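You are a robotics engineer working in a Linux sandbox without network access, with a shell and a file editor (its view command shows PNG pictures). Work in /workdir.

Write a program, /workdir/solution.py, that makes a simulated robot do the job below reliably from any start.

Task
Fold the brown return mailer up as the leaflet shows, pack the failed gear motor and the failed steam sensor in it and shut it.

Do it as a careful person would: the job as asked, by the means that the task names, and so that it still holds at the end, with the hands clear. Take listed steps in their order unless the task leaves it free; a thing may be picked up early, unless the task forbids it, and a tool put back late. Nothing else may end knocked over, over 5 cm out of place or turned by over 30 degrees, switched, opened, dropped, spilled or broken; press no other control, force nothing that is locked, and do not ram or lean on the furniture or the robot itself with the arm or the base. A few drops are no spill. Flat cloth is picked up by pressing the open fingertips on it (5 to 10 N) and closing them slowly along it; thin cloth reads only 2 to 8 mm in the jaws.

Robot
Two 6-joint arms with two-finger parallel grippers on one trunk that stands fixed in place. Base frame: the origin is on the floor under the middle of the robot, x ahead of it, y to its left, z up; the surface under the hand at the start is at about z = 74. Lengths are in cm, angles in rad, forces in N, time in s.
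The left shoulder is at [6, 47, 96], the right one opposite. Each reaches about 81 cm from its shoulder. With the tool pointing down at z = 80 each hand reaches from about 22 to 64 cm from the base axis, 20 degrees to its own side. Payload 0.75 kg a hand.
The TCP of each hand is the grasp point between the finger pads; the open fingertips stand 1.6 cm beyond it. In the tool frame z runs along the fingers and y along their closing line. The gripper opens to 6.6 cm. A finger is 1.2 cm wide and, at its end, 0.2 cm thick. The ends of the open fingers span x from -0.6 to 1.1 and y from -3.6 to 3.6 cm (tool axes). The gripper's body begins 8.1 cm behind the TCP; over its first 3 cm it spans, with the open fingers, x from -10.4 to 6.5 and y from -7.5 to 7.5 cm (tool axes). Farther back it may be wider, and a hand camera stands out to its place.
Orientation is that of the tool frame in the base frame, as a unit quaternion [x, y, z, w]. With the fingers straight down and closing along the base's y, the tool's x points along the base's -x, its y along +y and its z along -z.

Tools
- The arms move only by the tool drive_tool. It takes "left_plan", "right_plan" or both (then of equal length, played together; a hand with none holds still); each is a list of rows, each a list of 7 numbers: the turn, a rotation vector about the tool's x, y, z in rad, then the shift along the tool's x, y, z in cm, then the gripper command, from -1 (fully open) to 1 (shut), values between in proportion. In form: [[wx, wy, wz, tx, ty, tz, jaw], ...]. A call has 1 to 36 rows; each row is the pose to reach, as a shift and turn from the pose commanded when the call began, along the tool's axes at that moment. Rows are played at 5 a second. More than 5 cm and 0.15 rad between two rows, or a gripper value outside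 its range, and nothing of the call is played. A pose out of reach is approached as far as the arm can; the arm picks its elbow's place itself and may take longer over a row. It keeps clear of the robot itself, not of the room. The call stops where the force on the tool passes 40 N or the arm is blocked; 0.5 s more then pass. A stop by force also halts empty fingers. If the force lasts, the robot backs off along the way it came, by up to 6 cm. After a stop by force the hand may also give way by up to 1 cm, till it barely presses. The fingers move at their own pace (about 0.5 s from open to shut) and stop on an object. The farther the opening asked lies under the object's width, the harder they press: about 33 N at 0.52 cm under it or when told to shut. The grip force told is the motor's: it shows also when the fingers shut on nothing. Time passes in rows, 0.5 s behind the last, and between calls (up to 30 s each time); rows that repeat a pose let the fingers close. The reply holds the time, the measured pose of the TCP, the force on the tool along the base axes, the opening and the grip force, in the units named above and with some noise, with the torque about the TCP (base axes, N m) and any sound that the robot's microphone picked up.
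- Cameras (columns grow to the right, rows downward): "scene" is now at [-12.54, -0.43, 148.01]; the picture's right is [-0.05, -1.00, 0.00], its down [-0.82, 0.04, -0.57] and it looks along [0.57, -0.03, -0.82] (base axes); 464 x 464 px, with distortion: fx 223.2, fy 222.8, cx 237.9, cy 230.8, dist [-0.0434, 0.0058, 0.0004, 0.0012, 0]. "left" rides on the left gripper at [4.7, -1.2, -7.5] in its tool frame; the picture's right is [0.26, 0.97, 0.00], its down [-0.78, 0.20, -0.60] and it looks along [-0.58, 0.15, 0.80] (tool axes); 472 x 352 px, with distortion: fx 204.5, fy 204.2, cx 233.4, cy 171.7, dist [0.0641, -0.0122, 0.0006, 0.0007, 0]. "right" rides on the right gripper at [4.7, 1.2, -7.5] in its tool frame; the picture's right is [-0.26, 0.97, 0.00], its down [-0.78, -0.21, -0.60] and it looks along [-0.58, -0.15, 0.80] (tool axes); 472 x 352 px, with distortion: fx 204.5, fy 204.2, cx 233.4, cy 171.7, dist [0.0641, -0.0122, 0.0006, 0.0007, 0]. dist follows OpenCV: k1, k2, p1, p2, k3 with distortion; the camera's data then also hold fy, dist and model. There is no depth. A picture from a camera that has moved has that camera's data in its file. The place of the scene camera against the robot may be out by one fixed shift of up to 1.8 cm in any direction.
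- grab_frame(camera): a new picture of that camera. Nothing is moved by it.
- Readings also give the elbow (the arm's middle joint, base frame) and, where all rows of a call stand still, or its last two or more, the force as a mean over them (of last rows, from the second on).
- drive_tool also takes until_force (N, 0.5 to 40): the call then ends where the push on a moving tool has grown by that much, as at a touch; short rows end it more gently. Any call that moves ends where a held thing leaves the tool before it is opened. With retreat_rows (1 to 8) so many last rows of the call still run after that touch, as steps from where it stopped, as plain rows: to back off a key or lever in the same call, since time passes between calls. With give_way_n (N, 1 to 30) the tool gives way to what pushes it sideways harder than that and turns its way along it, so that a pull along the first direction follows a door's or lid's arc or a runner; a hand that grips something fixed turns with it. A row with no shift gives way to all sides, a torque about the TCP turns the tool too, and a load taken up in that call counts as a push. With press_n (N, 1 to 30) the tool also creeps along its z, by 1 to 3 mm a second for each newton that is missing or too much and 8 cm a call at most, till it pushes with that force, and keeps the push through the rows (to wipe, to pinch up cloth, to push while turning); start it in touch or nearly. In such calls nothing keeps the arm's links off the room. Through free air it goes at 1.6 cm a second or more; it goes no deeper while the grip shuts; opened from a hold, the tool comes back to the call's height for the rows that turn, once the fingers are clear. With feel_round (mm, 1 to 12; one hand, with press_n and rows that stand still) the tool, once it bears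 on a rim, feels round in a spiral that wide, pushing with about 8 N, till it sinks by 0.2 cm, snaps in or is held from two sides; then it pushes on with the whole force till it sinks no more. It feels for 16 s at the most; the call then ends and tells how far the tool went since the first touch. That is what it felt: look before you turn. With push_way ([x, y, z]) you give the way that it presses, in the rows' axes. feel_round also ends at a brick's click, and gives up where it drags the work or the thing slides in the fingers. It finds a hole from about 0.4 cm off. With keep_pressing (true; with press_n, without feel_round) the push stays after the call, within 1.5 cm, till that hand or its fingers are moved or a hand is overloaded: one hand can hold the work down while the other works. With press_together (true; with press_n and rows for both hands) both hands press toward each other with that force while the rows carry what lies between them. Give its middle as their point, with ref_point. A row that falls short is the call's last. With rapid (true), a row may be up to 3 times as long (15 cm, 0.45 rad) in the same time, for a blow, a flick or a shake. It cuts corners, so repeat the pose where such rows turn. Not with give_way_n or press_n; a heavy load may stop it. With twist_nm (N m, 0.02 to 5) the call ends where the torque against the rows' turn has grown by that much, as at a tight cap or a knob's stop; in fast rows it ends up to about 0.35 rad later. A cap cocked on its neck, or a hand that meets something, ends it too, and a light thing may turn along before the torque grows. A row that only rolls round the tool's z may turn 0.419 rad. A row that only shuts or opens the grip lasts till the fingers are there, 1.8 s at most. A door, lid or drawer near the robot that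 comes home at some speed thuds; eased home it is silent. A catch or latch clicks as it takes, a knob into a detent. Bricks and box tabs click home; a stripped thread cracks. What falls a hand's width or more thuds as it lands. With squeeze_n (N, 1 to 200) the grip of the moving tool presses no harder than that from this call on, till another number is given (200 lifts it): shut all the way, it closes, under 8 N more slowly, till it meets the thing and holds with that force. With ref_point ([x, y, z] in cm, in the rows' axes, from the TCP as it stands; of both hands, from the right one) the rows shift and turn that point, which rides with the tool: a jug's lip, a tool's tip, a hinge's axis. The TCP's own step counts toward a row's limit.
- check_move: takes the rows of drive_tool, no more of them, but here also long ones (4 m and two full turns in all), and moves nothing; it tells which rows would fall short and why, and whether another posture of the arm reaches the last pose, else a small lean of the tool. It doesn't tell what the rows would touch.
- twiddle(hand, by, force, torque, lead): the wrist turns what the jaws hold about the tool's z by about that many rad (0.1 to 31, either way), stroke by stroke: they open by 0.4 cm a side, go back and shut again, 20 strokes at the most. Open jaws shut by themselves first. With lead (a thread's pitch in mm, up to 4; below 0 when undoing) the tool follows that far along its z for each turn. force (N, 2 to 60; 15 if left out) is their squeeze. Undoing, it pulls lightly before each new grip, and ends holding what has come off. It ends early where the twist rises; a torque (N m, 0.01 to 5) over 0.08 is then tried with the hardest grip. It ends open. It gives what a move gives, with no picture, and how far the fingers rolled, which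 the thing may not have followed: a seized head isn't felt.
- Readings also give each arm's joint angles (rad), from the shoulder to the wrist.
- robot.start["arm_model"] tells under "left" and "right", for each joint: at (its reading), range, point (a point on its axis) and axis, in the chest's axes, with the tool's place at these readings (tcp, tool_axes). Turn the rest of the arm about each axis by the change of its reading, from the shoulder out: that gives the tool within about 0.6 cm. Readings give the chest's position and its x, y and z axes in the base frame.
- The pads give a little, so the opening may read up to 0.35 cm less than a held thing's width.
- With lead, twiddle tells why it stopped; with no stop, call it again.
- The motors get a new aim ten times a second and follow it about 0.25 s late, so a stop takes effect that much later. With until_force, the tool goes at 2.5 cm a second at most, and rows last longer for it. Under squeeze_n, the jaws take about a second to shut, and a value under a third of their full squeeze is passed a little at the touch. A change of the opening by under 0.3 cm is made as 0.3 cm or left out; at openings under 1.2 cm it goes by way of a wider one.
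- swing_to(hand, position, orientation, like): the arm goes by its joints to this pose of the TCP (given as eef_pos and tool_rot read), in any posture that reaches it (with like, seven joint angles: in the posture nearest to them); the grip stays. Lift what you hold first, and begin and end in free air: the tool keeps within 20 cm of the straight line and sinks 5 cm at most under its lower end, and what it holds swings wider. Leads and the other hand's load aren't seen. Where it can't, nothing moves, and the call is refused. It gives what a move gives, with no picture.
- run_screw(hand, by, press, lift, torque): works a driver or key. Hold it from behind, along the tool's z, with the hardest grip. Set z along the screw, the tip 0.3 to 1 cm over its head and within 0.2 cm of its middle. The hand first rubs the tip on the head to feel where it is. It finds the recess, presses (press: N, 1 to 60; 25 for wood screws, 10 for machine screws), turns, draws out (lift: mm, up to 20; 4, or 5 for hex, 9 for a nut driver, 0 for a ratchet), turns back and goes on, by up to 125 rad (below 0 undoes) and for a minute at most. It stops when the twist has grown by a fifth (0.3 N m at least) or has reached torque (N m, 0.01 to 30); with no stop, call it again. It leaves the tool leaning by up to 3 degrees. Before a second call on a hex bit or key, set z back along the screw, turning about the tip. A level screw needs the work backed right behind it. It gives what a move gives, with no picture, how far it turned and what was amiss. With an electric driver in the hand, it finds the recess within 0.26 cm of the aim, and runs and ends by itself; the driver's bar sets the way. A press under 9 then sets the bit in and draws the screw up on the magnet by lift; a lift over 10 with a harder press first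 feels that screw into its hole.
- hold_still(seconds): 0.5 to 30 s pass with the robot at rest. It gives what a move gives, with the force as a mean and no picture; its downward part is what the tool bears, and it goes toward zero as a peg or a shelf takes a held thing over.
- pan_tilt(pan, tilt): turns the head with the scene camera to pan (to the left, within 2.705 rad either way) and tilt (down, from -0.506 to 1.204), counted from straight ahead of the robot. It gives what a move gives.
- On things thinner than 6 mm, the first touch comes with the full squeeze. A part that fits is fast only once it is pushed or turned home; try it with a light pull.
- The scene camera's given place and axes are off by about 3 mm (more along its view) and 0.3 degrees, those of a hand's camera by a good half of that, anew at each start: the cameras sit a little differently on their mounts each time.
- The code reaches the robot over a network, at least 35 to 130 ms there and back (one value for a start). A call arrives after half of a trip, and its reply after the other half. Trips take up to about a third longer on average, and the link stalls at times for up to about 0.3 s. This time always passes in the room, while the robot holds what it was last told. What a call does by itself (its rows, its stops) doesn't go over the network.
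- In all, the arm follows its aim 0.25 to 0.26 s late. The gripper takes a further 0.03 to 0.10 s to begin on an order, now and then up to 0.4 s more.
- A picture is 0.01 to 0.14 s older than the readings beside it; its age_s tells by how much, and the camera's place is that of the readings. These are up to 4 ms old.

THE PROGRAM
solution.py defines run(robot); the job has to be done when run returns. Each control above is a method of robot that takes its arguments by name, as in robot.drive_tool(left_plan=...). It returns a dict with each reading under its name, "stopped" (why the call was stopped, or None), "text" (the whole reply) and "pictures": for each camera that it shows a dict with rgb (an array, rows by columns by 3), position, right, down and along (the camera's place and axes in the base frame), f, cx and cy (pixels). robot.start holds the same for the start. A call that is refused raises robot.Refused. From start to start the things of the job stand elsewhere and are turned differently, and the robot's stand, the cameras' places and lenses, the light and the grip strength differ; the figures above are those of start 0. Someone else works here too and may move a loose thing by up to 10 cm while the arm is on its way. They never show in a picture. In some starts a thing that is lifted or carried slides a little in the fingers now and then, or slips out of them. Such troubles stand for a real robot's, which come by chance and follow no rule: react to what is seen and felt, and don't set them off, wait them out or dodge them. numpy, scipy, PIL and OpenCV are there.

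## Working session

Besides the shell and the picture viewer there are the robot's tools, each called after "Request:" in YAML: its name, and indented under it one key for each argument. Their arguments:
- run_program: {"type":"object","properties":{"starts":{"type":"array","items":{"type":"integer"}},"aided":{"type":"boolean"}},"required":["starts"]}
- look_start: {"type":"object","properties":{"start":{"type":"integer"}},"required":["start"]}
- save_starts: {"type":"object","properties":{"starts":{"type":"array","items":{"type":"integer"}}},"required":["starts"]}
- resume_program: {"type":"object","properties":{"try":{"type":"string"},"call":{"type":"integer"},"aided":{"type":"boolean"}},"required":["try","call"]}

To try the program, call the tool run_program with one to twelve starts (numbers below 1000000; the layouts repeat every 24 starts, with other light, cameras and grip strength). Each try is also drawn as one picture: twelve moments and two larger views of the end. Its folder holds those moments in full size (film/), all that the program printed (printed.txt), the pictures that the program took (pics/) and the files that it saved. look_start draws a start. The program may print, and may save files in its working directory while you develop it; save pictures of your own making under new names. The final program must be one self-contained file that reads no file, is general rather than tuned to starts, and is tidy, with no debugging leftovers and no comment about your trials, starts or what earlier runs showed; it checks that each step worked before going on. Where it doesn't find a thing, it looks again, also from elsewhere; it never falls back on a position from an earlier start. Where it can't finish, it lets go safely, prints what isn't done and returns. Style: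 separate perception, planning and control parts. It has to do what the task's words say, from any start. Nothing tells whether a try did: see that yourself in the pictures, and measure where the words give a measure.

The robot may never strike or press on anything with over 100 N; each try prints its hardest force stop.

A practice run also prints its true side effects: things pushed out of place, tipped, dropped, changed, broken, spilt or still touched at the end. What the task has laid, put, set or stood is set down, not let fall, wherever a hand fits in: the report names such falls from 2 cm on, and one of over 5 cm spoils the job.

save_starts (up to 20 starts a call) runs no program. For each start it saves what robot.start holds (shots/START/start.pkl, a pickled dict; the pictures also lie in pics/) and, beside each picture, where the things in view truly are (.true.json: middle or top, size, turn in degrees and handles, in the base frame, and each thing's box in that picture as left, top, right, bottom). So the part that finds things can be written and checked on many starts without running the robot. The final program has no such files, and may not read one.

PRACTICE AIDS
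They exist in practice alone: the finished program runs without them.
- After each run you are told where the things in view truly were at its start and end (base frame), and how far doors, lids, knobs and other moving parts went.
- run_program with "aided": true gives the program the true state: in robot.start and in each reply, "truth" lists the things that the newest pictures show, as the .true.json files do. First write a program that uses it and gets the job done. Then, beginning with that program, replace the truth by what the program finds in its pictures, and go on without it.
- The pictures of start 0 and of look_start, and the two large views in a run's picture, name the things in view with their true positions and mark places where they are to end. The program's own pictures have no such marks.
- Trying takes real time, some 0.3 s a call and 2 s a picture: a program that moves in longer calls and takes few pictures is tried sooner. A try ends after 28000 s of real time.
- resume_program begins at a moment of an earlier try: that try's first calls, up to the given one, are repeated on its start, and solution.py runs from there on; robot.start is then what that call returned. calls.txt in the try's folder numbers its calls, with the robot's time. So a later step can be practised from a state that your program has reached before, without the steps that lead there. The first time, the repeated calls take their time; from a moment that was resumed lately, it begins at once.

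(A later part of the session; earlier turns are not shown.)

```bash
cd /workdir; cat dev/ctl.py
```

```text
from dataclasses import dataclass, field, replace

import numpy as np
from scipy.spatial.transform import Rotation

LEFT, RIGHT = "left", "right"
SIDE = {LEFT: -1, RIGHT: 1}
OTHER = {LEFT: RIGHT, RIGHT: LEFT}
FULL_OPENING = 6.6
TIP_AHEAD = 1.6
UP = np.array([0.0, 0.0, 1.0])


class Trouble(Exception):
    """A step cannot be carried out."""


def vec(*values):
    return np.array(values, float)


def unit(v):
    return np.asarray(v, float) / np.linalg.norm(v)


def turn(axis, degrees):
    return Rotation.from_rotvec(unit(axis) * np.radians(degrees)).as_matrix()


def rotvec(matrix):
    return Rotation.from_matrix(matrix).as_rotvec()


def from_rotvec(v):
    angle = np.linalg.norm(v)
    if angle < 1e-12:
        return np.eye(3)
    x, y, z = v / angle
    k = np.array([[0, -z, y], [z, 0, -x], [-y, x, 0]])
    return np.eye(3) + np.sin(angle) * k + (1 - np.cos(angle)) * k @ k


@dataclass
class Goal:
    """A pose of the TCP in the base frame, the opening of the jaws, and the force that the tool exerts there."""
    p: np.ndarray
    R: np.ndarray
    opening: float
    force: np.ndarray = field(default_factory=lambda: np.zeros(3))

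    def shifted(self, by):
        return replace(self, p=self.p + by)

    def pushing(self, force):
        return replace(self, force=force)


class Kinematics:
    """The six moving joints of one arm."""
    JOINTS = [0, 1, 3, 4, 5, 6]

    def __init__(self, model, chest):
        self.home = np.array(model["at"])[self.JOINTS]
        self.range = np.array(model["range"])[self.JOINTS]
        self.points = np.array(model["point"])[self.JOINTS] + chest
        self.axes = np.array([unit(model["axis"][j]) for j in self.JOINTS])
        self.tcp = np.array(model["tcp"]) + chest
        self.tool = Rotation.from_matrix(np.array(model["tool_axes"]).T).as_matrix()

    def chain(self, q):
        """The pose of the TCP and its Jacobian."""
        R, t, points, axes = np.eye(3), np.zeros(3), [], []
        for point, axis, angle in zip(self.points, self.axes, q - self.home):
            points.append(R @ point + t)
            axes.append(R @ axis)
            R = R @ from_rotvec(axis * angle)
            t = points[-1] - R @ point
        p = R @ self.tcp + t
        return p, R @ self.tool, np.vstack([np.cross(axes, p - points).T, np.transpose(axes)])

    def solve(self, p, R, q):
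        """Joint angles near q for a pose, and by how much they miss it."""
        weight = vec(1, 1, 1, 20, 20, 20)
        for _ in range(60):
            p0, R0, J = self.chain(q)
            miss = weight * np.r_[p - p0, rotvec(R @ R0.T)]
            if np.linalg.norm(miss) < 0.01:
                break
            J = weight[:, None] * J
            step = np.linalg.solve(J.T @ J + 0.5 * np.eye(6), J.T @ miss)
            q = np.clip(q + step * min(1, 0.3 / np.abs(step).max()), *self.range.T)
        return q, np.linalg.norm(miss)

    def posture(self, goal, flipped):
        """Joint angles for a pose, with the elbow up and the wrist bent the usual way or flipped."""
        heading = np.arctan2(*(goal.p - self.points[0])[1::-1])
        for twist in (0, -1.5, 1.5):
            for roll in (0, -2, 2):
                q, miss = self.solve(goal.p, goal.R, vec(heading, 0.5, 1.5, twist, -1 if flipped else 1, roll))
                if miss < 0.1 and (q[4] < 0) == flipped:
                    return q
        raise Trouble(f"no posture of the arm reaches {goal.p.round(1)}")

    def displacement(self, q, change):
        """The rigid motion (turn, shift) of the tool when the joints change."""
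        (p0, R0, _), (p1, R1, _) = self.chain(q), self.chain(q + change)
        D = R1 @ R0.T
        return D, p1 - D @ p0


class Arm:
    """One arm: its readings, its calibration, and what it was last told."""
    FRICTION_LAG = vec(1.5, 11, 7.5, 2, 4, 1) * 1e-3
    STIFFNESS = vec(60, 240, 210, 30, 100, 15) * 100

    def __init__(self, name, start):
        self.name = name
        self.kin = Kinematics(start["arm_model"][name], np.round(start["chest position"], 1))
        self.offset = np.zeros(6)
        self.mount = np.zeros(6)
        self.read(start)
        self.opening = self.width
        self.lag = np.zeros(6)
        self.rebase()

    def read(self, reply):
        self.q = np.array(reply[self.name + "_joint angles"])[Kinematics.JOINTS]
        self.read_p = np.array(reply[self.name + "_eef_pos"])
        self.read_R = Rotation.from_quat(reply[self.name + "_tool_rot"]).as_matrix()
        self.width = reply[self.name + "_gripper_width"]
        self.force = np.array(reply[self.name + "_force"])

    def pose(self):
        """Where the tool truly is."""
        D, t = self.kin.displacement(self.q, self.offset)
        return Goal(D @ self.read_p + t, D @ self.read_R, self.opening)

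    def rebase(self):
        """Take the present pose as the commanded one; any load on the tool stays."""
        D, t = self.kin.displacement(self.q, self.lag)
        self.command = (D @ self.read_p + t, D @ self.read_R)
        self.goal = self.pose()
        self.goal_q = self.q + self.offset

    def command_for(self, goal):
        """The pose to command so that the tool truly comes to rest at the goal."""
        q, miss = self.kin.solve(goal.p, goal.R, self.goal_q)
        if miss > 0.5:
            raise Trouble(f"the {self.name} hand cannot reach {goal.p.round(1)}")
        self.lag = np.clip(self.lag + 3 * (q - self.goal_q), -self.FRICTION_LAG, self.FRICTION_LAG)
        self.goal, self.goal_q = goal, q
        give = self.kin.chain(q)[2][:3].T @ goal.force / self.STIFFNESS
        D, t = self.kin.displacement(q, self.lag + give - self.offset)
        return D @ goal.p + t, D @ goal.R


def jaw_command(opening):
    return float(np.clip(1 - 2 * opening / FULL_OPENING, -1, 1))


def between(a, b, share):
    return Goal(a.p + (b.p - a.p) * share, a.R @ from_rotvec(rotvec(a.R.T @ b.R) * share),
                a.opening + (b.opening - a.opening) * share, a.force + (b.force - a.force) * share)


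class Hands:
    """Moves the two tools through true poses."""

    def __init__(self, robot):
        self.robot = robot
        self.arms = {name: Arm(name, robot.start) for name in SIDE}

    def __getitem__(self, name):
        return self.arms[name]

    def call(self, tool, **arguments):
        reply = getattr(self.robot, tool)(**arguments)
        for arm in self.arms.values():
            if arm.name + "_eef_pos" in reply:
                arm.read(reply)
            if reply.get("stopped") or any(key.startswith(arm.name + " hand out of reach") for key in reply):
                arm.lag = np.zeros(6)
                arm.rebase()
        return reply

    def move(self, paths, step=3.0, **options):
        """Plays lists of goals, one list a hand. Returns why it was stopped, or None."""
        paths = {name: [path] if isinstance(path, Goal) else path for name, path in paths.items()}
        rows = {name: [] for name in paths}
        for i in range(max(map(len, paths.values()))):
            legs = {name: (self[name].goal, path[min(i, len(path) - 1)]) for name, path in paths.items()}
            count = int(max(max(np.linalg.norm(b.p - a.p) / step, np.linalg.norm(rotvec(a.R.T @ b.R)) / 0.12)
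                            for a, b in legs.values())) + 1
            for name, (a, b) in legs.items():
                goals = [between(a, b, k / count) for k in range(1, count + 1)]
                rows[name] += [(*self[name].command_for(goal), goal.opening) for goal in goals]
        for first in range(0, len(rows[name]), 36):
            plans = {}
            for name in paths:
                arm, part = self[name], rows[name][first:first + 36]
                p0, R0 = arm.command
                plans[name + "_plan"] = [[*map(float, rotvec(R0.T @ R)), *map(float, R0.T @ (p - p0)),
                                          jaw_command(opening)] for p, R, opening in part]
                arm.command, arm.opening = part[-1][:2], part[-1][2]
            stopped = self.call("drive_tool", **plans, **options)["stopped"]
            if stopped:
                return stopped
        return None

    def reach(self, paths, step=3.0, within=0.12, tries=3, **options):
        """Like move, but corrects until the tools are measured to be at the last goals."""
        paths = {name: [path] if isinstance(path, Goal) else path for name, path in paths.items()}
        for _ in range(1 + tries):
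            for name in paths:
                self[name].rebase()
            stopped = self.move(paths, step, **options)
            paths = {name: path[-1:] for name, path in paths.items() if self.miss(name, path[-1]) > within}
            if stopped or not paths:
                break
        return stopped

    def miss(self, name, goal):
        pose = self[name].pose()
        return max(np.linalg.norm(pose.p - goal.p), 4 * np.linalg.norm(rotvec(pose.R.T @ goal.R)))

    def press(self, name, way, newtons, rows=8, shift=(0, 0, 0), path=None, **options):
        """Pushes along a direction with a force, and meanwhile shifts or moves as a path does from its start."""
        arm = self[name]
        here, q = arm.pose(), arm.q
        path = path or [here.shifted(np.asarray(shift) * k / rows) for k in range(rows + 1)]
        plan = [[*map(float, rotvec(here.R.T @ goal.R @ path[0].R.T @ here.R)),
                 *map(float, here.R.T @ (goal.p - path[0].p)), jaw_command(goal.opening)] for goal in path[1:]]
        arm.opening = path[-1].opening
        reply = self.call("drive_tool", **{name + "_plan": plan}, push_way=list(map(float, here.R.T @ unit(way))),
                          press_n=newtons, **options)
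        arm.lag = np.clip(arm.lag + 3 * (arm.q - q), -arm.FRICTION_LAG, arm.FRICTION_LAG)
        arm.rebase()
        return reply["stopped"]

    def swing(self, name, goal, flipped):
        """Goes to a pose by the joints, with the wrist bent the usual way or flipped."""
        arm = self[name]
        q = arm.kin.posture(goal, flipped)
        p, R, _ = arm.kin.chain(q)
        D, t = arm.kin.displacement(q, -arm.offset)
        reply = self.call("swing_to", hand=name, position=list(map(float, D @ goal.p + t)),
                          orientation=list(map(float, Rotation.from_matrix(D @ goal.R).as_quat())),
                          like=list(map(float, np.insert(q - arm.offset, 2, 0))))
        arm.lag = np.zeros(6)
        arm.rebase()
        return reply["stopped"]

    def wait(self, seconds):
        self.call("hold_still", seconds=seconds)


def attitude(aim, pitch, roll, bank):
    """Tool axes: aim from +X towards +Y, pitch below level, roll about the fingers, bank about the aim."""
    return turn(UP, aim) @ turn([1, 0, 0], bank) @ turn([0, 1, 0], 90 + pitch) @ turn(UP, roll)


class Stance:
    """Poses of one hand in the frame of the box. With side -1, X is mirrored.

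    The attitude is always given as seen by the hand: aim 0 points across to the other arm's side,
    aim 90 points from the front of the box to its back.
    """

    def __init__(self, hand, origin, axes, side=None):
        self.hand, self.origin, self.axes = hand, origin, axes
        self.mirror = vec(SIDE[hand] if side is None else side, 1, 1)

    def way(self, *v):
        return self.axes @ (self.mirror * v)

    def orientation(self, aim, pitch, roll=0, bank=0):
        if self.hand == RIGHT:
            aim, roll, bank = 180 - aim, -roll, -bank
        return self.axes @ attitude(aim, pitch, roll, bank)

    def tip_offset(self, R, opening, finger):
        """From the TCP to the fingertip that lies farthest along `finger` (None: between the tips)."""
        sign = 0 if finger is None else np.sign(R[:, 1] @ self.way(*finger))
        return R @ vec(0, sign * opening / 2, TIP_AHEAD)

    def __call__(self, tip, pose, opening=0.0, finger=None):
        R = self.orientation(*pose)
        return Goal(self.origin + self.way(*tip) - self.tip_offset(R, opening, finger), R, opening)

    def tip(self, arm, finger=None):
        pose = arm.pose()
        return self.mirror * (self.axes.T @ (pose.p + self.tip_offset(pose.R, arm.width, finger) - self.origin))
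```

```bash
cd /workdir; cat dev/ops.py; cat solution.py
```

```text
from hx import *
import hx
def sind(a): return np.sin(np.radians(a))
def cosd(a): return np.cos(np.radians(a))
def lift_edge(b,h,at,out,aim,pitch=88,angle=25,N=16,sq=9,step=0.23):
    """inner tip at `at` (x,y), outer finger toward `out`"""
    IN=tuple(-np.array(out));sg=np.sign(out[0]*sind(aim)+out[1]*cosd(aim))
    z0=0.32+0.95*max(0,cosd(pitch))
    def G(tilt,z=z0,w=6.6,cmd=None):
        g=S((*at,z),(aim,pitch,0,sg*tilt),w,IN);return replace(g,opening=w if cmd is None else cmd)
    def sh(t): T=b.st(h);b.show(t+f' in{T.tip(b[h],IN)} out{T.tip(b[h],out)} w{b[h].width} t{b.last["time"]}')
    for attempt in range(3):
        S=b.st(h)
        b.reach({h:[G(-2,4),G(-2,z0+0.8)]},tries=2);b.move({h:G(-2,z0+0.05)},step=0.3)
        b.press(h,DN,N,rows=6,keep_pressing=True)
        for i in range(3):
            e=step-(S.tip(b[h],IN)[2]-S.tip(b[h],out)[2])
            if abs(e)<0.03:break
            b.press(h,DN,N,path=[G(0)]+[G(-np.degrees(e/6.6))]*2,keep_pressing=True)
        b.press(h,DN,N,path=[G(0),G(0,cmd=0)],squeeze_n=sq,keep_pressing=True);sh('squeeze')
        w=b[h].width
        b.press(h,DN,N,path=[G(14*k/4,w=w,cmd=0) for k in range(5)],keep_pressing=True);sh('tilt')
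        if hx.DRY or b[h].width>w-0.4:break
        let_go(b,h)
    else: raise Trouble('no lift')
    b.press(h,DN,N,path=[G(14+(angle-14)*k/3,w=w,cmd=0) for k in range(4)],keep_pressing=True);sh('tilt')
    let_go(b,h);sh('let go')
def let_go(b,h,up=3,w=6.6):
    b[h].rebase();p=b[h].pose();z=p.R[:,2];w0=b[h].width;rise=abs(p.R[2,1])*(w-w0)/2
    b.move({h:[replace(p,opening=w).shifted(UP*(0.5+rise)),replace(p,opening=w).shifted(UP*(up+rise)-z)]},step=1.0,squeeze_n=200)
def wall_grip(S,s,th,X=10,r=4.2,beta=55,w=0,back=0):
    return S((X+back*cosd(beta),s*(4.9+(r+back*sind(beta))*cosd(th)),0.15+(r+back*sind(beta))*sind(th)),(0,beta,0,s*(th-90)),w)
def park(b,h):
    return b.st(h)((20,0,16),(20,80,0,0),6.6)
def hold(b,h,at,att,N=17,via=(4,0,8)):
    S=b.st(h);z0=0.32+0.95*cosd(att[1])*abs(cosd(att[2]))
    b.reach({h:[S(vec(*at,z0)+via,att),S((*at,z0+0.8),att)]},tries=1,within=0.3);b.move({h:S((*at,z0+0.05),att)},step=0.3)
    b.press(h,DN,N,rows=6,keep_pressing=True);b.show('hold',h)
def unhold(b,h,by=(6,0,8)):
    S=b.st(h);b[h].rebase();p=b[h].pose();b.move({h:[p.shifted(UP*1.0),p.shifted(S.way(*by))]})


def HOME(h,x=33.5,y=0,yaw=-90,side=None): return Stance(h,vec(x,y,74),turn(UP,yaw),side)
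def front_wall(b,h):
    o=OTHER[h];X=2.8;OUT=(0,-1,0);att=(0,78,0,4);be=78
    lift_edge(b,h,(X,-4.35),OUT,0,angle=30,sq=10);S=b.st(h)
    b.move({h:S((X,-11.4,3),att,6.6,OUT),o:b.st(o)((8,2.4,9),(-10,55,0,0))})
    hold(b,o,(3,2.4),(-10,55,0,0),20)
    b.reach({h:S((X,-11.2,1.0),att,6.6,OUT)},tries=1);b.move({h:S((X,-11.1,0.45),att,6.6,OUT)},step=0.4);b.show('behind',h,finger=OUT)
    b.press(h,S.way(0,1,0),3.5,rows=7);b.show('in',h,finger=OUT)
    for i in range(6):
        z=S.tip(b[h],OUT)[2]
        if z>3.9 or (hx.DRY and i>2):break
        b.press(h,S.way(0,1,0),3.5,rows=8,shift=UP*min(2.2,4.9-z));b.show('up',h,finger=OUT)
    S=b.st(h);G=lambda th,w=0,back=0,r=3.8:wall_grip(S,-1,th,X,r,be,w,back);f=S.way(0,1,0)
    b.move({h:[S((X,-6.2,4.2),(0,be,0,0),2.5,OUT).pushing(f),G(85,1.0),G(85,0)]},step=0.5);b.show('pinch',h)
    b.reach({h:G(85)},tries=0)
    unhold(b,o);b.move({o:park(b,o)});b.show('alone',h)
    S=HOME(h);b.reach({h:G(85)},tries=1);b.show('home',h);th=85
    for a in(115,130,140):
        b.move({h:[G(x).pushing(DN*5) for x in np.linspace(th,a,int(a-th)//4+1)[1:]]});th=a;b.show(f'fold {a}',h)
    b.wait(3);b.pic('scene');b.show('held',h)
    b.move({h:[G(x) for x in np.arange(138,80,-4)]});b.show('back',h)
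    b.move({h:[G(82,3),G(82,3,5)]},step=1.5);b.show('free',h)
    b.move({h:S((12,0,12),(45,85,0,0),6.6)});b.pic('scene');b.show('free',h)
def ear_grip(S,th,e,p,a,s,w=0,off=0.0,back=0):
    """rear pad (or the middle, w=0) on the back ear: a beyond its crease, s up the wall, fingers p from the ear's length"""
    up=vec(0,cosd(th),sind(th));n=vec(0,-sind(th),cosd(th));X=vec(1,0,0)
    out=cosd(e)*X+sind(e)*n;m=cosd(e)*n-sind(e)*X
    tip=vec(8,4.9,0.15)+a*out+s*up+(w/2-off)*m;z=-(cosd(p)*out+sind(p)*up);tip=tip-back*z
    z=S.way(*z);y=S.way(*-m)*(1 if S.hand==LEFT else -1);R=np.c_[np.cross(y,z),y,z]
    return Goal(S.origin+S.way(*tip)-TIP_AHEAD*z,R,w)
def back_wall(b,h,stage=0):
    o=OTHER[h];S=b.st(h)
    if stage<1:
        b.move({h:S((14,4,18),(45,85,0,0),6.6)})
        b.swing(h,wall_grip(S,1,105,6.8,4.6,38,3,12),True);b.show('swung',h)
        hold(b,o,(0.3,-0.4),(20,66,-65,0),20,via=(1,0,10));S=b.st(h)
    P=[(0,40,0,.3,4.6,6.6),(10,38,0,0,4.6,6.6),(20,34,4,-.4,4.6,6),(35,27,10,-.8,4.5,5),(50,16,18,-1,4.4,4),(65,5,32,-1.2,4.2,3)]
    G=[ear_grip(S,*p) for p in P]
    b.move({h:[ear_grip(S,60,10,38,4,5,3,back=6).shifted(UP*3),ear_grip(S,30,30,20,4,4,5,back=3).shifted(UP*4),G[0].shifted(S.way(5.5,-1,4))]})
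    b.reach({h:G[0].shifted(S.way(5,-1,1))},tries=1);b.show('ready',h,finger=LO)
    b.move({h:G[0].shifted(S.way(4.8,-1,0.15))},step=0.4);b.show('down',h,finger=LO)
    b.move({h:G[0].shifted(S.way(2,-0.3,0.1))},step=0.6);b.show('under',h,finger=LO)
    b.move({h:G[0].shifted(S.way(0,0,0.1)).pushing(S.way(-1.5,0,0))},step=0.6);b.show('under',h,finger=LO)
    for p,g in zip(P[1:],G[1:]):
        b.move({h:g.pushing(S.way(-2,-sind(p[0])*3,cosd(p[0])*3))},step=1);b.show(f'sweep {p[0]}',h,finger=(0,1,-1))
    W=lambda th,w=0,back=0:ear_grip(S,th,0,40,-1.2,4.2,w,back=back)
    b.move({h:[W(65,1.0).pushing(S.way(0,-2,1)),W(65).pushing(S.way(0,-2,1))]},step=0.5);b.show('pinch',h);b.pic('scene')
    unhold(b,o,(3,-1,3));b.move({o:park(b,o)});b.show('alone',h);th=65
    for a in(90,115,130,138):
        b.move({h:[W(x).pushing(DN*(5 if x>85 else 2)) for x in np.linspace(th,a,int(a-th)//4+1)[1:]]});th=a;b.show(f'fold {a}',h)
    b.wait(3);b.pic('scene');b.show('held',h)
    b.move({h:[W(x) for x in np.arange(136,80,-4)]});b.show('back',h)
    b.move({h:[W(82,3),W(82,3,7)]},step=1.5);b.pic('scene');b.show('free',h)
def span(S,upper,lower,Y,roll,bank=0):
    """tips at two (X,z) points of the cross-section"""
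    d=vec(*lower)-vec(*upper);pitch=np.degrees(np.arctan2(d[0],-d[1]));m=(vec(*lower)+vec(*upper))/2
    return S((m[0],Y,m[1]),(0,pitch,roll,bank),np.linalg.norm(d))
def ear_pt(sg,th,e,a,s,d):
    up=vec(0,sg*cosd(th),sind(th));n=vec(0,-sg*sind(th),cosd(th));X=vec(1,0,0)
    return vec(8,sg*4.9,0.15)+a*(cosd(e)*X+sind(e)*n)+s*up-d*(cosd(e)*n-sind(e)*X)
def grip_front(b,h,X=2.2,be=53,r=3.9):
    S=b.st(h);th=b.ang('F') if not hx.DRY else 78
    G=lambda th,w=0,back=0:wall_grip(S,-1,th,X,r,be,w,back)
    sh=S.way(0,-r*(cosd(th)-cosd(88)),0)
    b.reach({h:[G(88,3.5,10).shifted(sh),G(88,3.5,3.5).shifted(sh)]},tries=1,within=0.3);b.reach({h:G(88,3.5).shifted(sh)},tries=1,within=0.2);b.move({h:[G(88).shifted(sh)]*2});b.show('grip',h)
    S=HOME(h,35);b.move({h:b[h].goal.shifted(UP*0.6)});b.reach({h:G(88).shifted(UP*0.6)},tries=1,within=0.2);b.move({h:G(88)});b.show('home',h)
    b.mem['grip']=G(88)
def bear(b,h,N=10):
    b.press(h,DN,N,rows=6,keep_pressing=True);b.show('bear',h)
def release_front(b,h):
    b[h].rebase();b.reach({h:b[h].pose().shifted(UP*0.1)},tries=0);p=replace(b[h].pose(),opening=3.5);S=b.st(h)
    b.move({h:[p,p,p.shifted(S.way(1.5,0,5)),park(b,h)]});b.show('released',h)
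def ears(b,h):
    S=b.st(h);att=(0,40,-90,0)
    for sg,th in((1,77),(-1,88)):
        G=lambda e,d=0.7,a=3.2:S(ear_pt(sg,th,e,a,2.8,d),att)
        b.move({h:[S((16,sg*7,8),att)]});b.reach({h:[G(0,1.6,6.5),G(0,1.6)]},tries=1,within=0.3);b.show('ear',h)
        for a0,a1 in((0,90),(90,125),(125,138)):
            b.move({h:[G(e).pushing((1+e/70)*unit(G(e+1).p-G(e).p)) for e in np.linspace(a0,a1,(a1-a0)//10+1)[1:]]},step=0.7);b.show(f'ear {a1}',h)
        b.move({h:[G(120),G(100),G(80,1,3.5),G(80,4,3.5).shifted(UP*2)]},step=1.5);b.show('off',h)
    b.move({h:S((16,0,8),att)});b.pic('scene');b.show('ears',h)
def ear(b,h,sg,e0=0):
    S=b.st(h);att=(0,40,-90,0)
    th=(lambda e:88) if sg<0 else (lambda e:np.interp(e,(90,150),(77,64)))
    G=lambda e,d=0.7,a=3.2:S(ear_pt(sg,th(e),e,a,2.2,d),att)
    b.move({h:G(e0,1.6,3.2).shifted(S.way(5,0,3))});b.reach({h:G(e0,1.6)},tries=1,within=0.3);b.show('ear',h)
    for a0,a1 in((e0,120),(120,145 if sg>0 else 138)):
        b.move({h:[G(e).pushing((1+e/70)*unit(G(e+1).p-G(e).p)) for e in np.linspace(a0,a1,(a1-a0)//10+1)[1:]]},step=0.7);b.show(f'ear {a1}',h)
    b.move({h:[G(120),G(100),G(80,1,3.5),G(80,4,3.5).shifted(UP*2)]},step=1.5);b.show('off',h)
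def straighten(b,h):
    S=b.st(h);att=(-22,20,-90,0);G=lambda x,y,z:S((x,y,z),att)
    b.move({h:[G(18,12,10),G(13,14.5,9.5),G(6,12.5,9)]});b.show('behind',h)
    b.move({h:G(6,3.6,9.5).pushing(S.way(0,-2,0))},step=1);b.show('pushed',h)
    b.move({h:[G(6,9.5,9.3)]},step=0.5);b.move({h:[G(13,12.5,9.5),G(18,10,10)]});b.show('straight',h)
def raise_side(b,h):
    o=OTHER[h];S=b.st(h);Y=-1;att=(0,40,-90,0);G=lambda x,z,y=Y:S((x,y,z),att)
    b.move({h:G(23,5)});b[o].rebase();g=b.mem['grip'];b.reach({o:g.shifted(UP*3)},tries=1);b.show('lifted',o)
    b.reach({h:G(21.5,1.0)},tries=1);b.move({h:[G(21,0.6),G(19.0,0.6)]},step=0.5);b.show('under',h);b.pic('scene',h)
    b.move({h:G(18.7,1.5),o:g},step=0.5);b.show('down',h);bear(b,o)
    for x,z in((17.4,4.5),(15,7.3),(11.8,9.0),(8.3,9.3)):
        b.move({h:G(x,z)},step=1);b.show(f'up {x}',h)
def roll(b,h,first=0):
    S=b.st(h);Y=-1;f=S.way(-2,0,0)
    for u,l,bank in[((6.3,9.0),(10.3,4.3),0),((4.4,8.0),(8.5,3.1),0),((3.8,6.2),(8.5,3),0),((3.9,4.6),(8.5,3),4),((4.7,3.2),(8.5,2.8),8),((6.1,2.3),(8.5,2.2),8)][first:]:
        b.move({h:span(S,u,l,Y,-90,bank).pushing(f)},step=0.5);b.show(f'roll {u}',h,finger=(-1,0,0))
    b.pic('scene');g=span(S,(7.3,1.9),(8.5,1.9),Y,-90,8)
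    b.move({h:[replace(g,opening=1.6).pushing(DN*3)]*2});b.show('near',h)
    b.move({h:[replace(g,opening=0).pushing(DN*3)]*3});b.show('click',h)
    b.move({h:[replace(g,opening=0).pushing(DN*15)]*3});b.show('down',h)
    b.move({h:[replace(g,opening=0)]*2+[replace(g,opening=3)]*3});b.show('open',h)
    b.move({h:[span(S,(6,4.5),(9.2,4),Y,-90,4),span(S,(6.3,7.2),(9.5,5.6),Y,-90),S((18,-1,12),(0,65,-90,0),3)]});b.pic('scene');b.show('free',h)
import sys; sys.path.insert(0,'/workdir/dev')
from ops import *
def run(robot):
    b=Dev(robot,23);S=b.st(L);att=(0,40,0,0)
    G=lambda y,z:S((6,y,z),att)
    b.move({L:[S((14,-1.5,9),att),G(-1.5,5)]});b.move({L:G(-1.6,3.4)},step=0.5)
    b.press(L,DN,10,rows=8,keep_pressing=True);b.show('touch',L)
    b[R_].rebase();p=replace(b[R_].pose(),opening=1.0);b.move({R_:[p,p,p.shifted(-6*p.R[:,2]),p.shifted(-6*p.R[:,2]+b.st(R_).way(8,0,3))]});b.show('alone',L)
    for N in(10,15,20,25,30):
        b.press(L,DN,N,rows=10,keep_pressing=True);b.show(f'N {N}',L)
    b.pic('scene',L)
    b[L].rebase();p=b[L].pose();b.move({L:[p.shifted(S.way(0,-0.5,2)),p.shifted(S.way(0,-2,4)),p.shifted(S.way(0,-5,5)),p.shifted(S.way(5,-5,8))]},step=0.7);b.show('free',L)
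```

```bash
cd /workdir; cat dev/model.py dev/hx.py dev/clr.py dev/dry.py
```

```text
from ctl import *

MID = 0.15


def both_sides(half):
    return [(-x, y) for x, y in half[::-1]] + half


def build_panels():
    """Each panel of the flat blank: its parent, a point on its crease, the crease's direction, its outline."""
    panels = {
        "floor": (None, None, None, both_sides([(8.33, -4.9), (8.33, 4.9)])),
        "front": ("floor", (0, -4.9), (-1, 0), both_sides([(8, -4.9), (8, -10.7)])),
        "back": ("floor", (0, 4.9), (1, 0), both_sides([(8, 4.9), (8, 10.68)])),
        "lid": ("back", (0, 10.68), (1, 0), both_sides([(7.2, 10.68), (7.2, 20.18)])),
        "flap": ("lid", (0, 20.18), (1, 0), both_sides([(6.6, 20.18), (6.6, 23.4), (6.2, 24.5), (5, 25.3)])),
    }
    ear = [(8, 5.4), (12.4, 5.4), (12.4, 8.9), (10, 10.3), (8, 10.5)]
    wing = [(7.2, 11), (8.3, 11.25), (9.2, 11.8), (10, 12.5), (11, 13.7), (11.85, 15), (11.85, 17.9), (7.2, 19.5)]
    for hand, side in SIDE.items():
        for name, parent, outline in [
                ("front ear", "front", [(x, -y) for x, y in ear]),
                ("back ear", "back", ear),
                ("wing", "lid", wing),
                ("outer", "floor", [(8.33, -5), (14.14, -5), (14.14, 5), (8.33, 5)]),
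                ("top", hand + " outer", [(14.14, -4.65), (14.81, -4.65), (14.81, 4.65), (14.14, 4.65)]),
                ("inner", hand + " top", [(14.81, -4.6), (20.35, -4.35), (20.35, 4.35), (14.81, 4.6)])]:
            outline = [(side * x, y) for x, y in outline]
            panels[f"{hand} {name}"] = (parent, (outline[0][0], 0), (0, -side), outline)
    return panels


PANELS = build_panels()


def panel_frames(angles):
    """The motion (turn, shift) that takes each panel from the flat blank to its place at these crease angles."""
    frames = {"floor": (np.eye(3), np.zeros(3))}
    for name, (parent, point, direction, _) in PANELS.items():
        if parent:
            R0, t0 = frames[parent]
            R = R0 @ from_rotvec(vec(*direction, 0) * np.radians(angles.get(name, 0)))
            frames[name] = (R, t0 + (R0 - R) @ vec(*point, MID))
    return frames
"""dev harness"""
import sys,os,pickle,glob,copy,builtins,traceback
from ctl import *
import lib
from lib import SH,hand_pts,HAND_BODY0
np.set_printoptions(precision=2,suppress=True,linewidth=200)
_log=open('log.txt','a',buffering=1) if 'runs' in os.getcwd() else None
def print(*a,**k): builtins.print(*a,**k,file=_log)
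DRY=False;WATCH=os.environ.get('W');DN=-UP;L,R_=LEFT,RIGHT;LO=(0,0,-1)
CAL={23:([-0.49,-0.26,0.02,1.84,0.11,-1.76],[1.12,0.14,-0.24,-1.98,-0.79,-1.09]),1:([-0.7,-0.71,0.7,3.23,-1.63,-0.77],[2.19,0.47,-0.5,-6.13,-0.12,-0.72]),2:([0.1,-0.3,0.16,1.01,-0.7,2.62],[-0.01,-0.01,0.36,1.49,-1.8,-1.11])}
def key(r): return (round(r['time'],2),tuple(r['left_eef_pos']),tuple(r['right_eef_pos']))
def find_snap(start,k):
    best=None
    for f in sorted(glob.glob(f'/workdir/tmp/snaps/{start}_*.pkl'),key=os.path.getmtime):
        t=float(f.split('_')[-1][:-4])
        if abs(t-k[0])>1.5: continue
        for kk,v in pickle.load(open(f,'rb')).items():
            d=abs(kk[0]-k[0])*0.3+np.linalg.norm(np.r_[kk[1],kk[2]]-np.r_[k[1],k[2]])
            if best is None or d<=best[0]: best=(d,v,kk)
    print('snap',k,best[2],best[1][1])
    return best[1]
class Dev(Hands):
    def __init__(s,robot,start=23):
        s.robot=robot;s.last=robot.start;s.snaps={};s.th={};s.n=0;s.depth=0;s.shots=[];s.mem={}
        f=f'/workdir/tmp/snaps/{start}_{robot.start["time"]:.2f}.pkl';s.start=start
        if robot.start['time']>0:
            s.arms,s.n,s.th,s.mem=find_snap(start,key(robot.start))
            for a in s.arms.values(): a.read(robot.start)
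        else:
            super().__init__(robot)
            if start in CAL:
                for h,o in zip((LEFT,RIGHT),CAL[start]): s[h].offset=np.radians(o);s[h].rebase()
        s.note(robot.start)
    def snap(s):
        if DRY or s.depth: return
        f=f'/workdir/tmp/snaps/{s.start}_{s.last["time"]:.2f}.pkl';d=pickle.load(open(f,'rb')) if os.path.exists(f) else {}
        d[key(s.last)]=(s.arms,s.n,s.th,s.mem);pickle.dump(d,open(f,'wb'))
    def note(s,r):
        s.fresh={}
        for t in r.get('truth') or []: s.fresh[t['name']]=s.th[t['name']]=t
    def call(s,tool,**k):
        r=super().call(tool,**k);s.n+=1;s.note(r)
        if 'left_eef_pos' in r:s.last=r
        ex=[l for l in r['text'].split('\n') if l and not l.startswith(('time','left_','right_','chest','head pan','left joints','right joints','taken','stops so far'))]
        if ex:print('  !!',s.n,ex)
        return r
    def _wrap(name):
        def f(s,*a,**k):
            s.snap()
            if DRY and WATCH and not s.depth and name in('move','reach'):s.watch(a[0])
            s.depth+=1
            try:r=getattr(Hands,name)(s,*a,**k)
            finally:s.depth-=1
            s.snap();return r
        return f
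    move,reach,press,wait,swing=map(_wrap,('move','reach','press','wait','swing'))
    def angles(s):
        o={}
        for k in SH:
            n='brown return mailer '+k
            if n in s.th: o[k.replace('wall ','').replace(' wall','').replace('lid wing','wing').replace('tuck ','')]=s.th[n]['now']
        return {**o,**s.mem.get('assume',{})}
    def watch(s,paths,lim=0.3):
        import clr
        A=s.angles()
        for h,p in paths.items():
            S=s.st(h);cur=s[h].goal;worst={}
            for i,g in enumerate([p] if isinstance(p,Goal) else p):
                n=int(np.linalg.norm(g.p-cur.p)/1.5)+1
                for k in range(1,n+1):
                    x=between(cur,g,k/n)
                    for d,nm in clr.gap(x,S,A,('floor',))[:5]+[(clr.hh(x,s[OTHER[h]].goal)-2.5,'HAND'),(clr.plat(x)-1.5,'PLAT'),(clr.low(x)-0.5,'TABLE')]:
                        if d<worst.get(nm,(lim,))[0]:worst[nm]=(d,i+k/n)
                cur=g
            if worst:builtins.print(f'   watch {s.n+1} {h}:',' '.join(f'{nm}:{d:.1f}@{u:.1f}' for nm,(d,u) in worst.items()))
    def pic(s,*cs):
        for c in cs or ('scene',):
            r=s.call('grab_frame',camera=c);s.snap()
    def box(s):
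        m=s.th['brown return mailer'];return vec(*m['centre'][:2],74),turn(UP,m['yaw'])
    def st(s,h,side=None): return Stance(h,*s.box(),side)
    def ang(s,k):
        n='brown return mailer '+{v:a for a,v in SH.items()}[k]
        return s.th[n]['now'] if n in s.th else np.nan
    def show(s,tag='',hands=(),keys=None,finger=None):
        m=s.th['brown return mailer'];o=f"[{s.n}] {tag} {m['centre']} {m['yaw']} t{m['tilt']} "
        o+=' '.join(f"{v}={s.th['brown return mailer '+k]['now']:.0f}"+('' if 'brown return mailer '+k in s.fresh else '?') for k,v in SH.items() if 'brown return mailer '+k in s.th and (v in keys.split() if keys else abs(s.th['brown return mailer '+k]['now'])>1))
        for h in ([hands] if isinstance(hands,str) else hands):
            S=s.st(h);o+=f" | {h[0]} tip{S.tip(s[h],finger)} F{(S.mirror*(S.axes.T@s[h].force)).round(0)} w{s[h].width}"
        print(o)
from hx import *
from model import *
import cv2
def _pp():
    o={}
    for n,(_,_,_,ol) in PANELS.items():
        ol=np.array(ol,'f');g=np.array([(x,y) for x in np.arange(ol[:,0].min(),ol[:,0].max(),0.5) for y in np.arange(ol[:,1].min(),ol[:,1].max(),0.5) if cv2.pointPolygonTest(ol,(float(x),float(y)),False)>=0])
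        e=np.vstack([np.linspace(a,b,int(np.linalg.norm(b-a)/0.3)+2) for a,b in zip(ol,np.roll(ol,1,0))]);g=np.vstack([g,e]);o[n]=np.c_[g,np.full(len(g),MID)]
    return o
PP=_pp()
BOX=[((-2.3,2.5),(-7.7,7.7),(-10.2,-7.5)),((4,6.5),(-2,2),(-9.3,-7)),((-10.8,-6),(-2.2,2.2),(-14,-9.8)),((-6,2),(-2,2),(-14,-10)),((-2.8,2.8),(-2.8,2.8),(-23,-14))]
def sdf(P,w):
    """P in tool frame -> distances to fingers, body"""
    body=np.min([np.linalg.norm(np.maximum(np.abs(P-np.mean(B,1))-np.diff(B,axis=1)[:,0]/2,0),axis=1)+np.minimum((np.abs(P-np.mean(B,1))-np.diff(B,axis=1)[:,0]/2).max(1),0) for B in map(np.array,BOX)],0)
    d=1.6-P[:,2];y=np.abs(P[:,1])-w/2;dd=np.clip(d,0,6.3)
    f=np.max([-d,d-9.2,(np.abs(P[:,0]-0.2)-0.78-0.35*dd)*0.94,0.07*dd-y,(y-0.2-0.42*dd)*0.92],0)
    return f,body
def gap(g,S,angles,skip=()):
    fr=panel_frames(angles);out=[]
    for n,P in PP.items():
        if n in skip: continue
        R,t=fr[n];Q=((P@R.T+t)@S.axes.T+S.origin-g.p)@g.R;f,b=sdf(Q,g.opening);out+=[(f.min()-0.15,n+'/f'),(b.min()-0.15,n+'/B')]
    return sorted(out)
def gaps(g,S,angles,lim=1.0,skip=('floor',)): return ' '.join(f'{n}:{d:.1f}' for d,n in gap(g,S,angles,skip) if d<lim)
def pts(g): return g.p+hand_pts(jaw_command(g.opening))@g.R.T
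def hh(a,b):
    f,bd=sdf((pts(a)-b.p)@b.R,b.opening);f2,bd2=sdf((pts(b)-a.p)@a.R,a.opening);return round(min(f.min(),bd.min(),f2.min(),bd2.min()),1)
def low(g): P=pts(g);return round(P[HAND_BODY0:,2].min()-74,1)
def plat(g): P=pts(g);return round(np.linalg.norm(np.maximum(P[:,[0,2]]-[17,83],0),axis=1).min(),1)
"""dry.py START [TIME]: kinematic dry run of solution.py (from a snapshot if TIME is given)"""
import sys;sys.path.insert(0,'/workdir/dev')
import os;os.chdir('/workdir/tmp')
from hx import *
import hx,ctl,json,runpy
from scipy.spatial.transform import Rotation as Rot
class Fake:
    class Refused(Exception):pass
    def __init__(s,n,t=None):
        s.start=pickle.load(open(f'/workdir/shots/{n}/start.pkl','rb'));th={}
        for f in glob.glob(f'/workdir/shots/{n}/pics/*.true.json'):
            for x in json.load(open(f))['things']: th[x['name']]=x
        s.K={h:Kinematics(s.start['arm_model'][h],vec(0,0,96)) for h in SIDE}
        if t:
            d=pickle.load(open(f'/workdir/tmp/snaps/{n}_{t:.2f}.pkl','rb'));k=list(d)[-1];arms,_,th,_=d[k];s.start['time']=k[0]
            for h,a in arms.items():
                s.start[h+'_eef_pos']=list(a.read_p);s.start[h+'_tool_rot']=list(Rot.from_matrix(a.read_R).as_quat());s.start[h+'_joint angles']=list(np.insert(a.q,2,0));s.start[h+'_gripper_width']=a.width
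        for k in SH: th.setdefault('brown return mailer '+k,{'name':'brown return mailer '+k,'now':0.})
        s.start['truth']=list(th.values());s.r=dict(s.start);s.r['text']='';s.n=0;s.now={};s.k={}
        s.c={h:(np.array(s.r[h+'_eef_pos']),Rot.from_quat(s.r[h+'_tool_rot']).as_matrix()) for h in s.K}
    def check(s,h,p,R,jaw,q,sing=True):
        a=s.dev[h];D,t=a.kin.displacement(q,a.offset);P=(p+hand_pts(jaw)@R.T)@D.T+t;s.now[h]=P;m=[]
        if ((P[:,0]<17.8)&(P[:,2]<84)).any():m.append('platform')
        if P[HAND_BODY0:,2].min()<74.3:m.append('table')
        if OTHER[h] in s.now:
            d=np.linalg.norm(P[:,None]-s.now[OTHER[h]][None],axis=2).min()
            if d<1.5:m.append(f'hands{d:.0f}')
        if sing and abs(q[4])<0.15:m.append('wrist singular')
        k=(s.dev.n,tuple(m))
        if m and k!=s.k.get(h):builtins.print('   CHECK call',s.dev.n+1,h,m,p,q)
        s.k[h]=k
    def drive_tool(s,**k):
        H=[h for h in s.K if h+'_plan' in k];N=len(k[H[0]+'_plan']);c0=dict(s.c);pr={h:np.zeros(7) for h in H}
        for i in range(N):
            for h in H:
                p0,R0=c0[h];q=np.array(s.r[h+'_joint angles'])[Kinematics.JOINTS];r=np.array(k[h+'_plan'][i]);p=p0+R0@r[3:6];R=R0@from_rotvec(r[:3]);q,e=s.K[h].solve(p,R,q)
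                if np.linalg.norm(r[3:6]-pr[h][3:6])>5 or np.linalg.norm(rotvec(from_rotvec(pr[h][:3]).T@from_rotvec(r[:3])))>0.15:builtins.print('ROW TOO LONG',h,s.dev.n+1,i,r-pr[h])
                pr[h]=r;r=r.copy()
                if 'press_n' in k and r[6]>0.99 and s.r[h+'_gripper_width']>5:r[6]=-0.85
                s.check(h,p,R,r[6],q);s.c[h]=(p,R);s.r[h+'_joint angles']=list(np.insert(q,2,0));s.r[h+'_gripper_width']=round((1-r[6])*3.3,2)
        for h in H:
            p,R=s.c[h];q=np.array(s.r[h+'_joint angles'])[Kinematics.JOINTS]
            if 'press_n' in k: s.dev[h].lag*=0
            else:
                D,t=s.K[h].displacement(q,-s.dev[h].lag);p=D@p+t;R=D@R;s.r[h+'_joint angles']=list(np.insert(q-s.dev[h].lag,2,0))
            s.r[h+'_eef_pos']=list(p);s.r[h+'_tool_rot']=list(Rot.from_matrix(R).as_quat())
        s.r['time']+=0.5+0.2*N
        return dict(s.r)
    def swing_to(s,hand,position,orientation,like):
        h=hand;q0=np.array(s.r[h+'_joint angles'])[Kinematics.JOINTS];q1=np.array(like)[Kinematics.JOINTS];P=[]
        for u in np.linspace(0,1,20):
            q=q0+(q1-q0)*u;p,R,_=s.K[h].chain(q);P.append(p);s.check(h,p,R,1-s.r[h+'_gripper_width']/3.3,np.where(np.arange(6)==4,1,q) if 0 else q,False)
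        builtins.print('   swing',h,np.degrees(q0).round(),np.degrees(q1).round(),'box',np.min(P,0).round(),np.max(P,0).round())
        s.r[h+'_joint angles']=list(like);s.r[h+'_eef_pos']=position;s.r[h+'_tool_rot']=orientation;s.c[h]=(np.array(position),Rot.from_quat(orientation).as_matrix());s.r['time']+=3
        return dict(s.r)
    def __getattr__(s,n): return lambda **k: dict(s.r,pictures=s.start['pictures'])
hx.DRY=True
f=Fake(int(sys.argv[1]),float(sys.argv[2]) if len(sys.argv)>2 else None)
_i=Dev.__init__
def init(s,*a,**k): _i(s,*a,**k);f.dev=s
Dev.__init__=init
runpy.run_path('/workdir/solution.py')['run'](f);print('time',f.r['time'])
```

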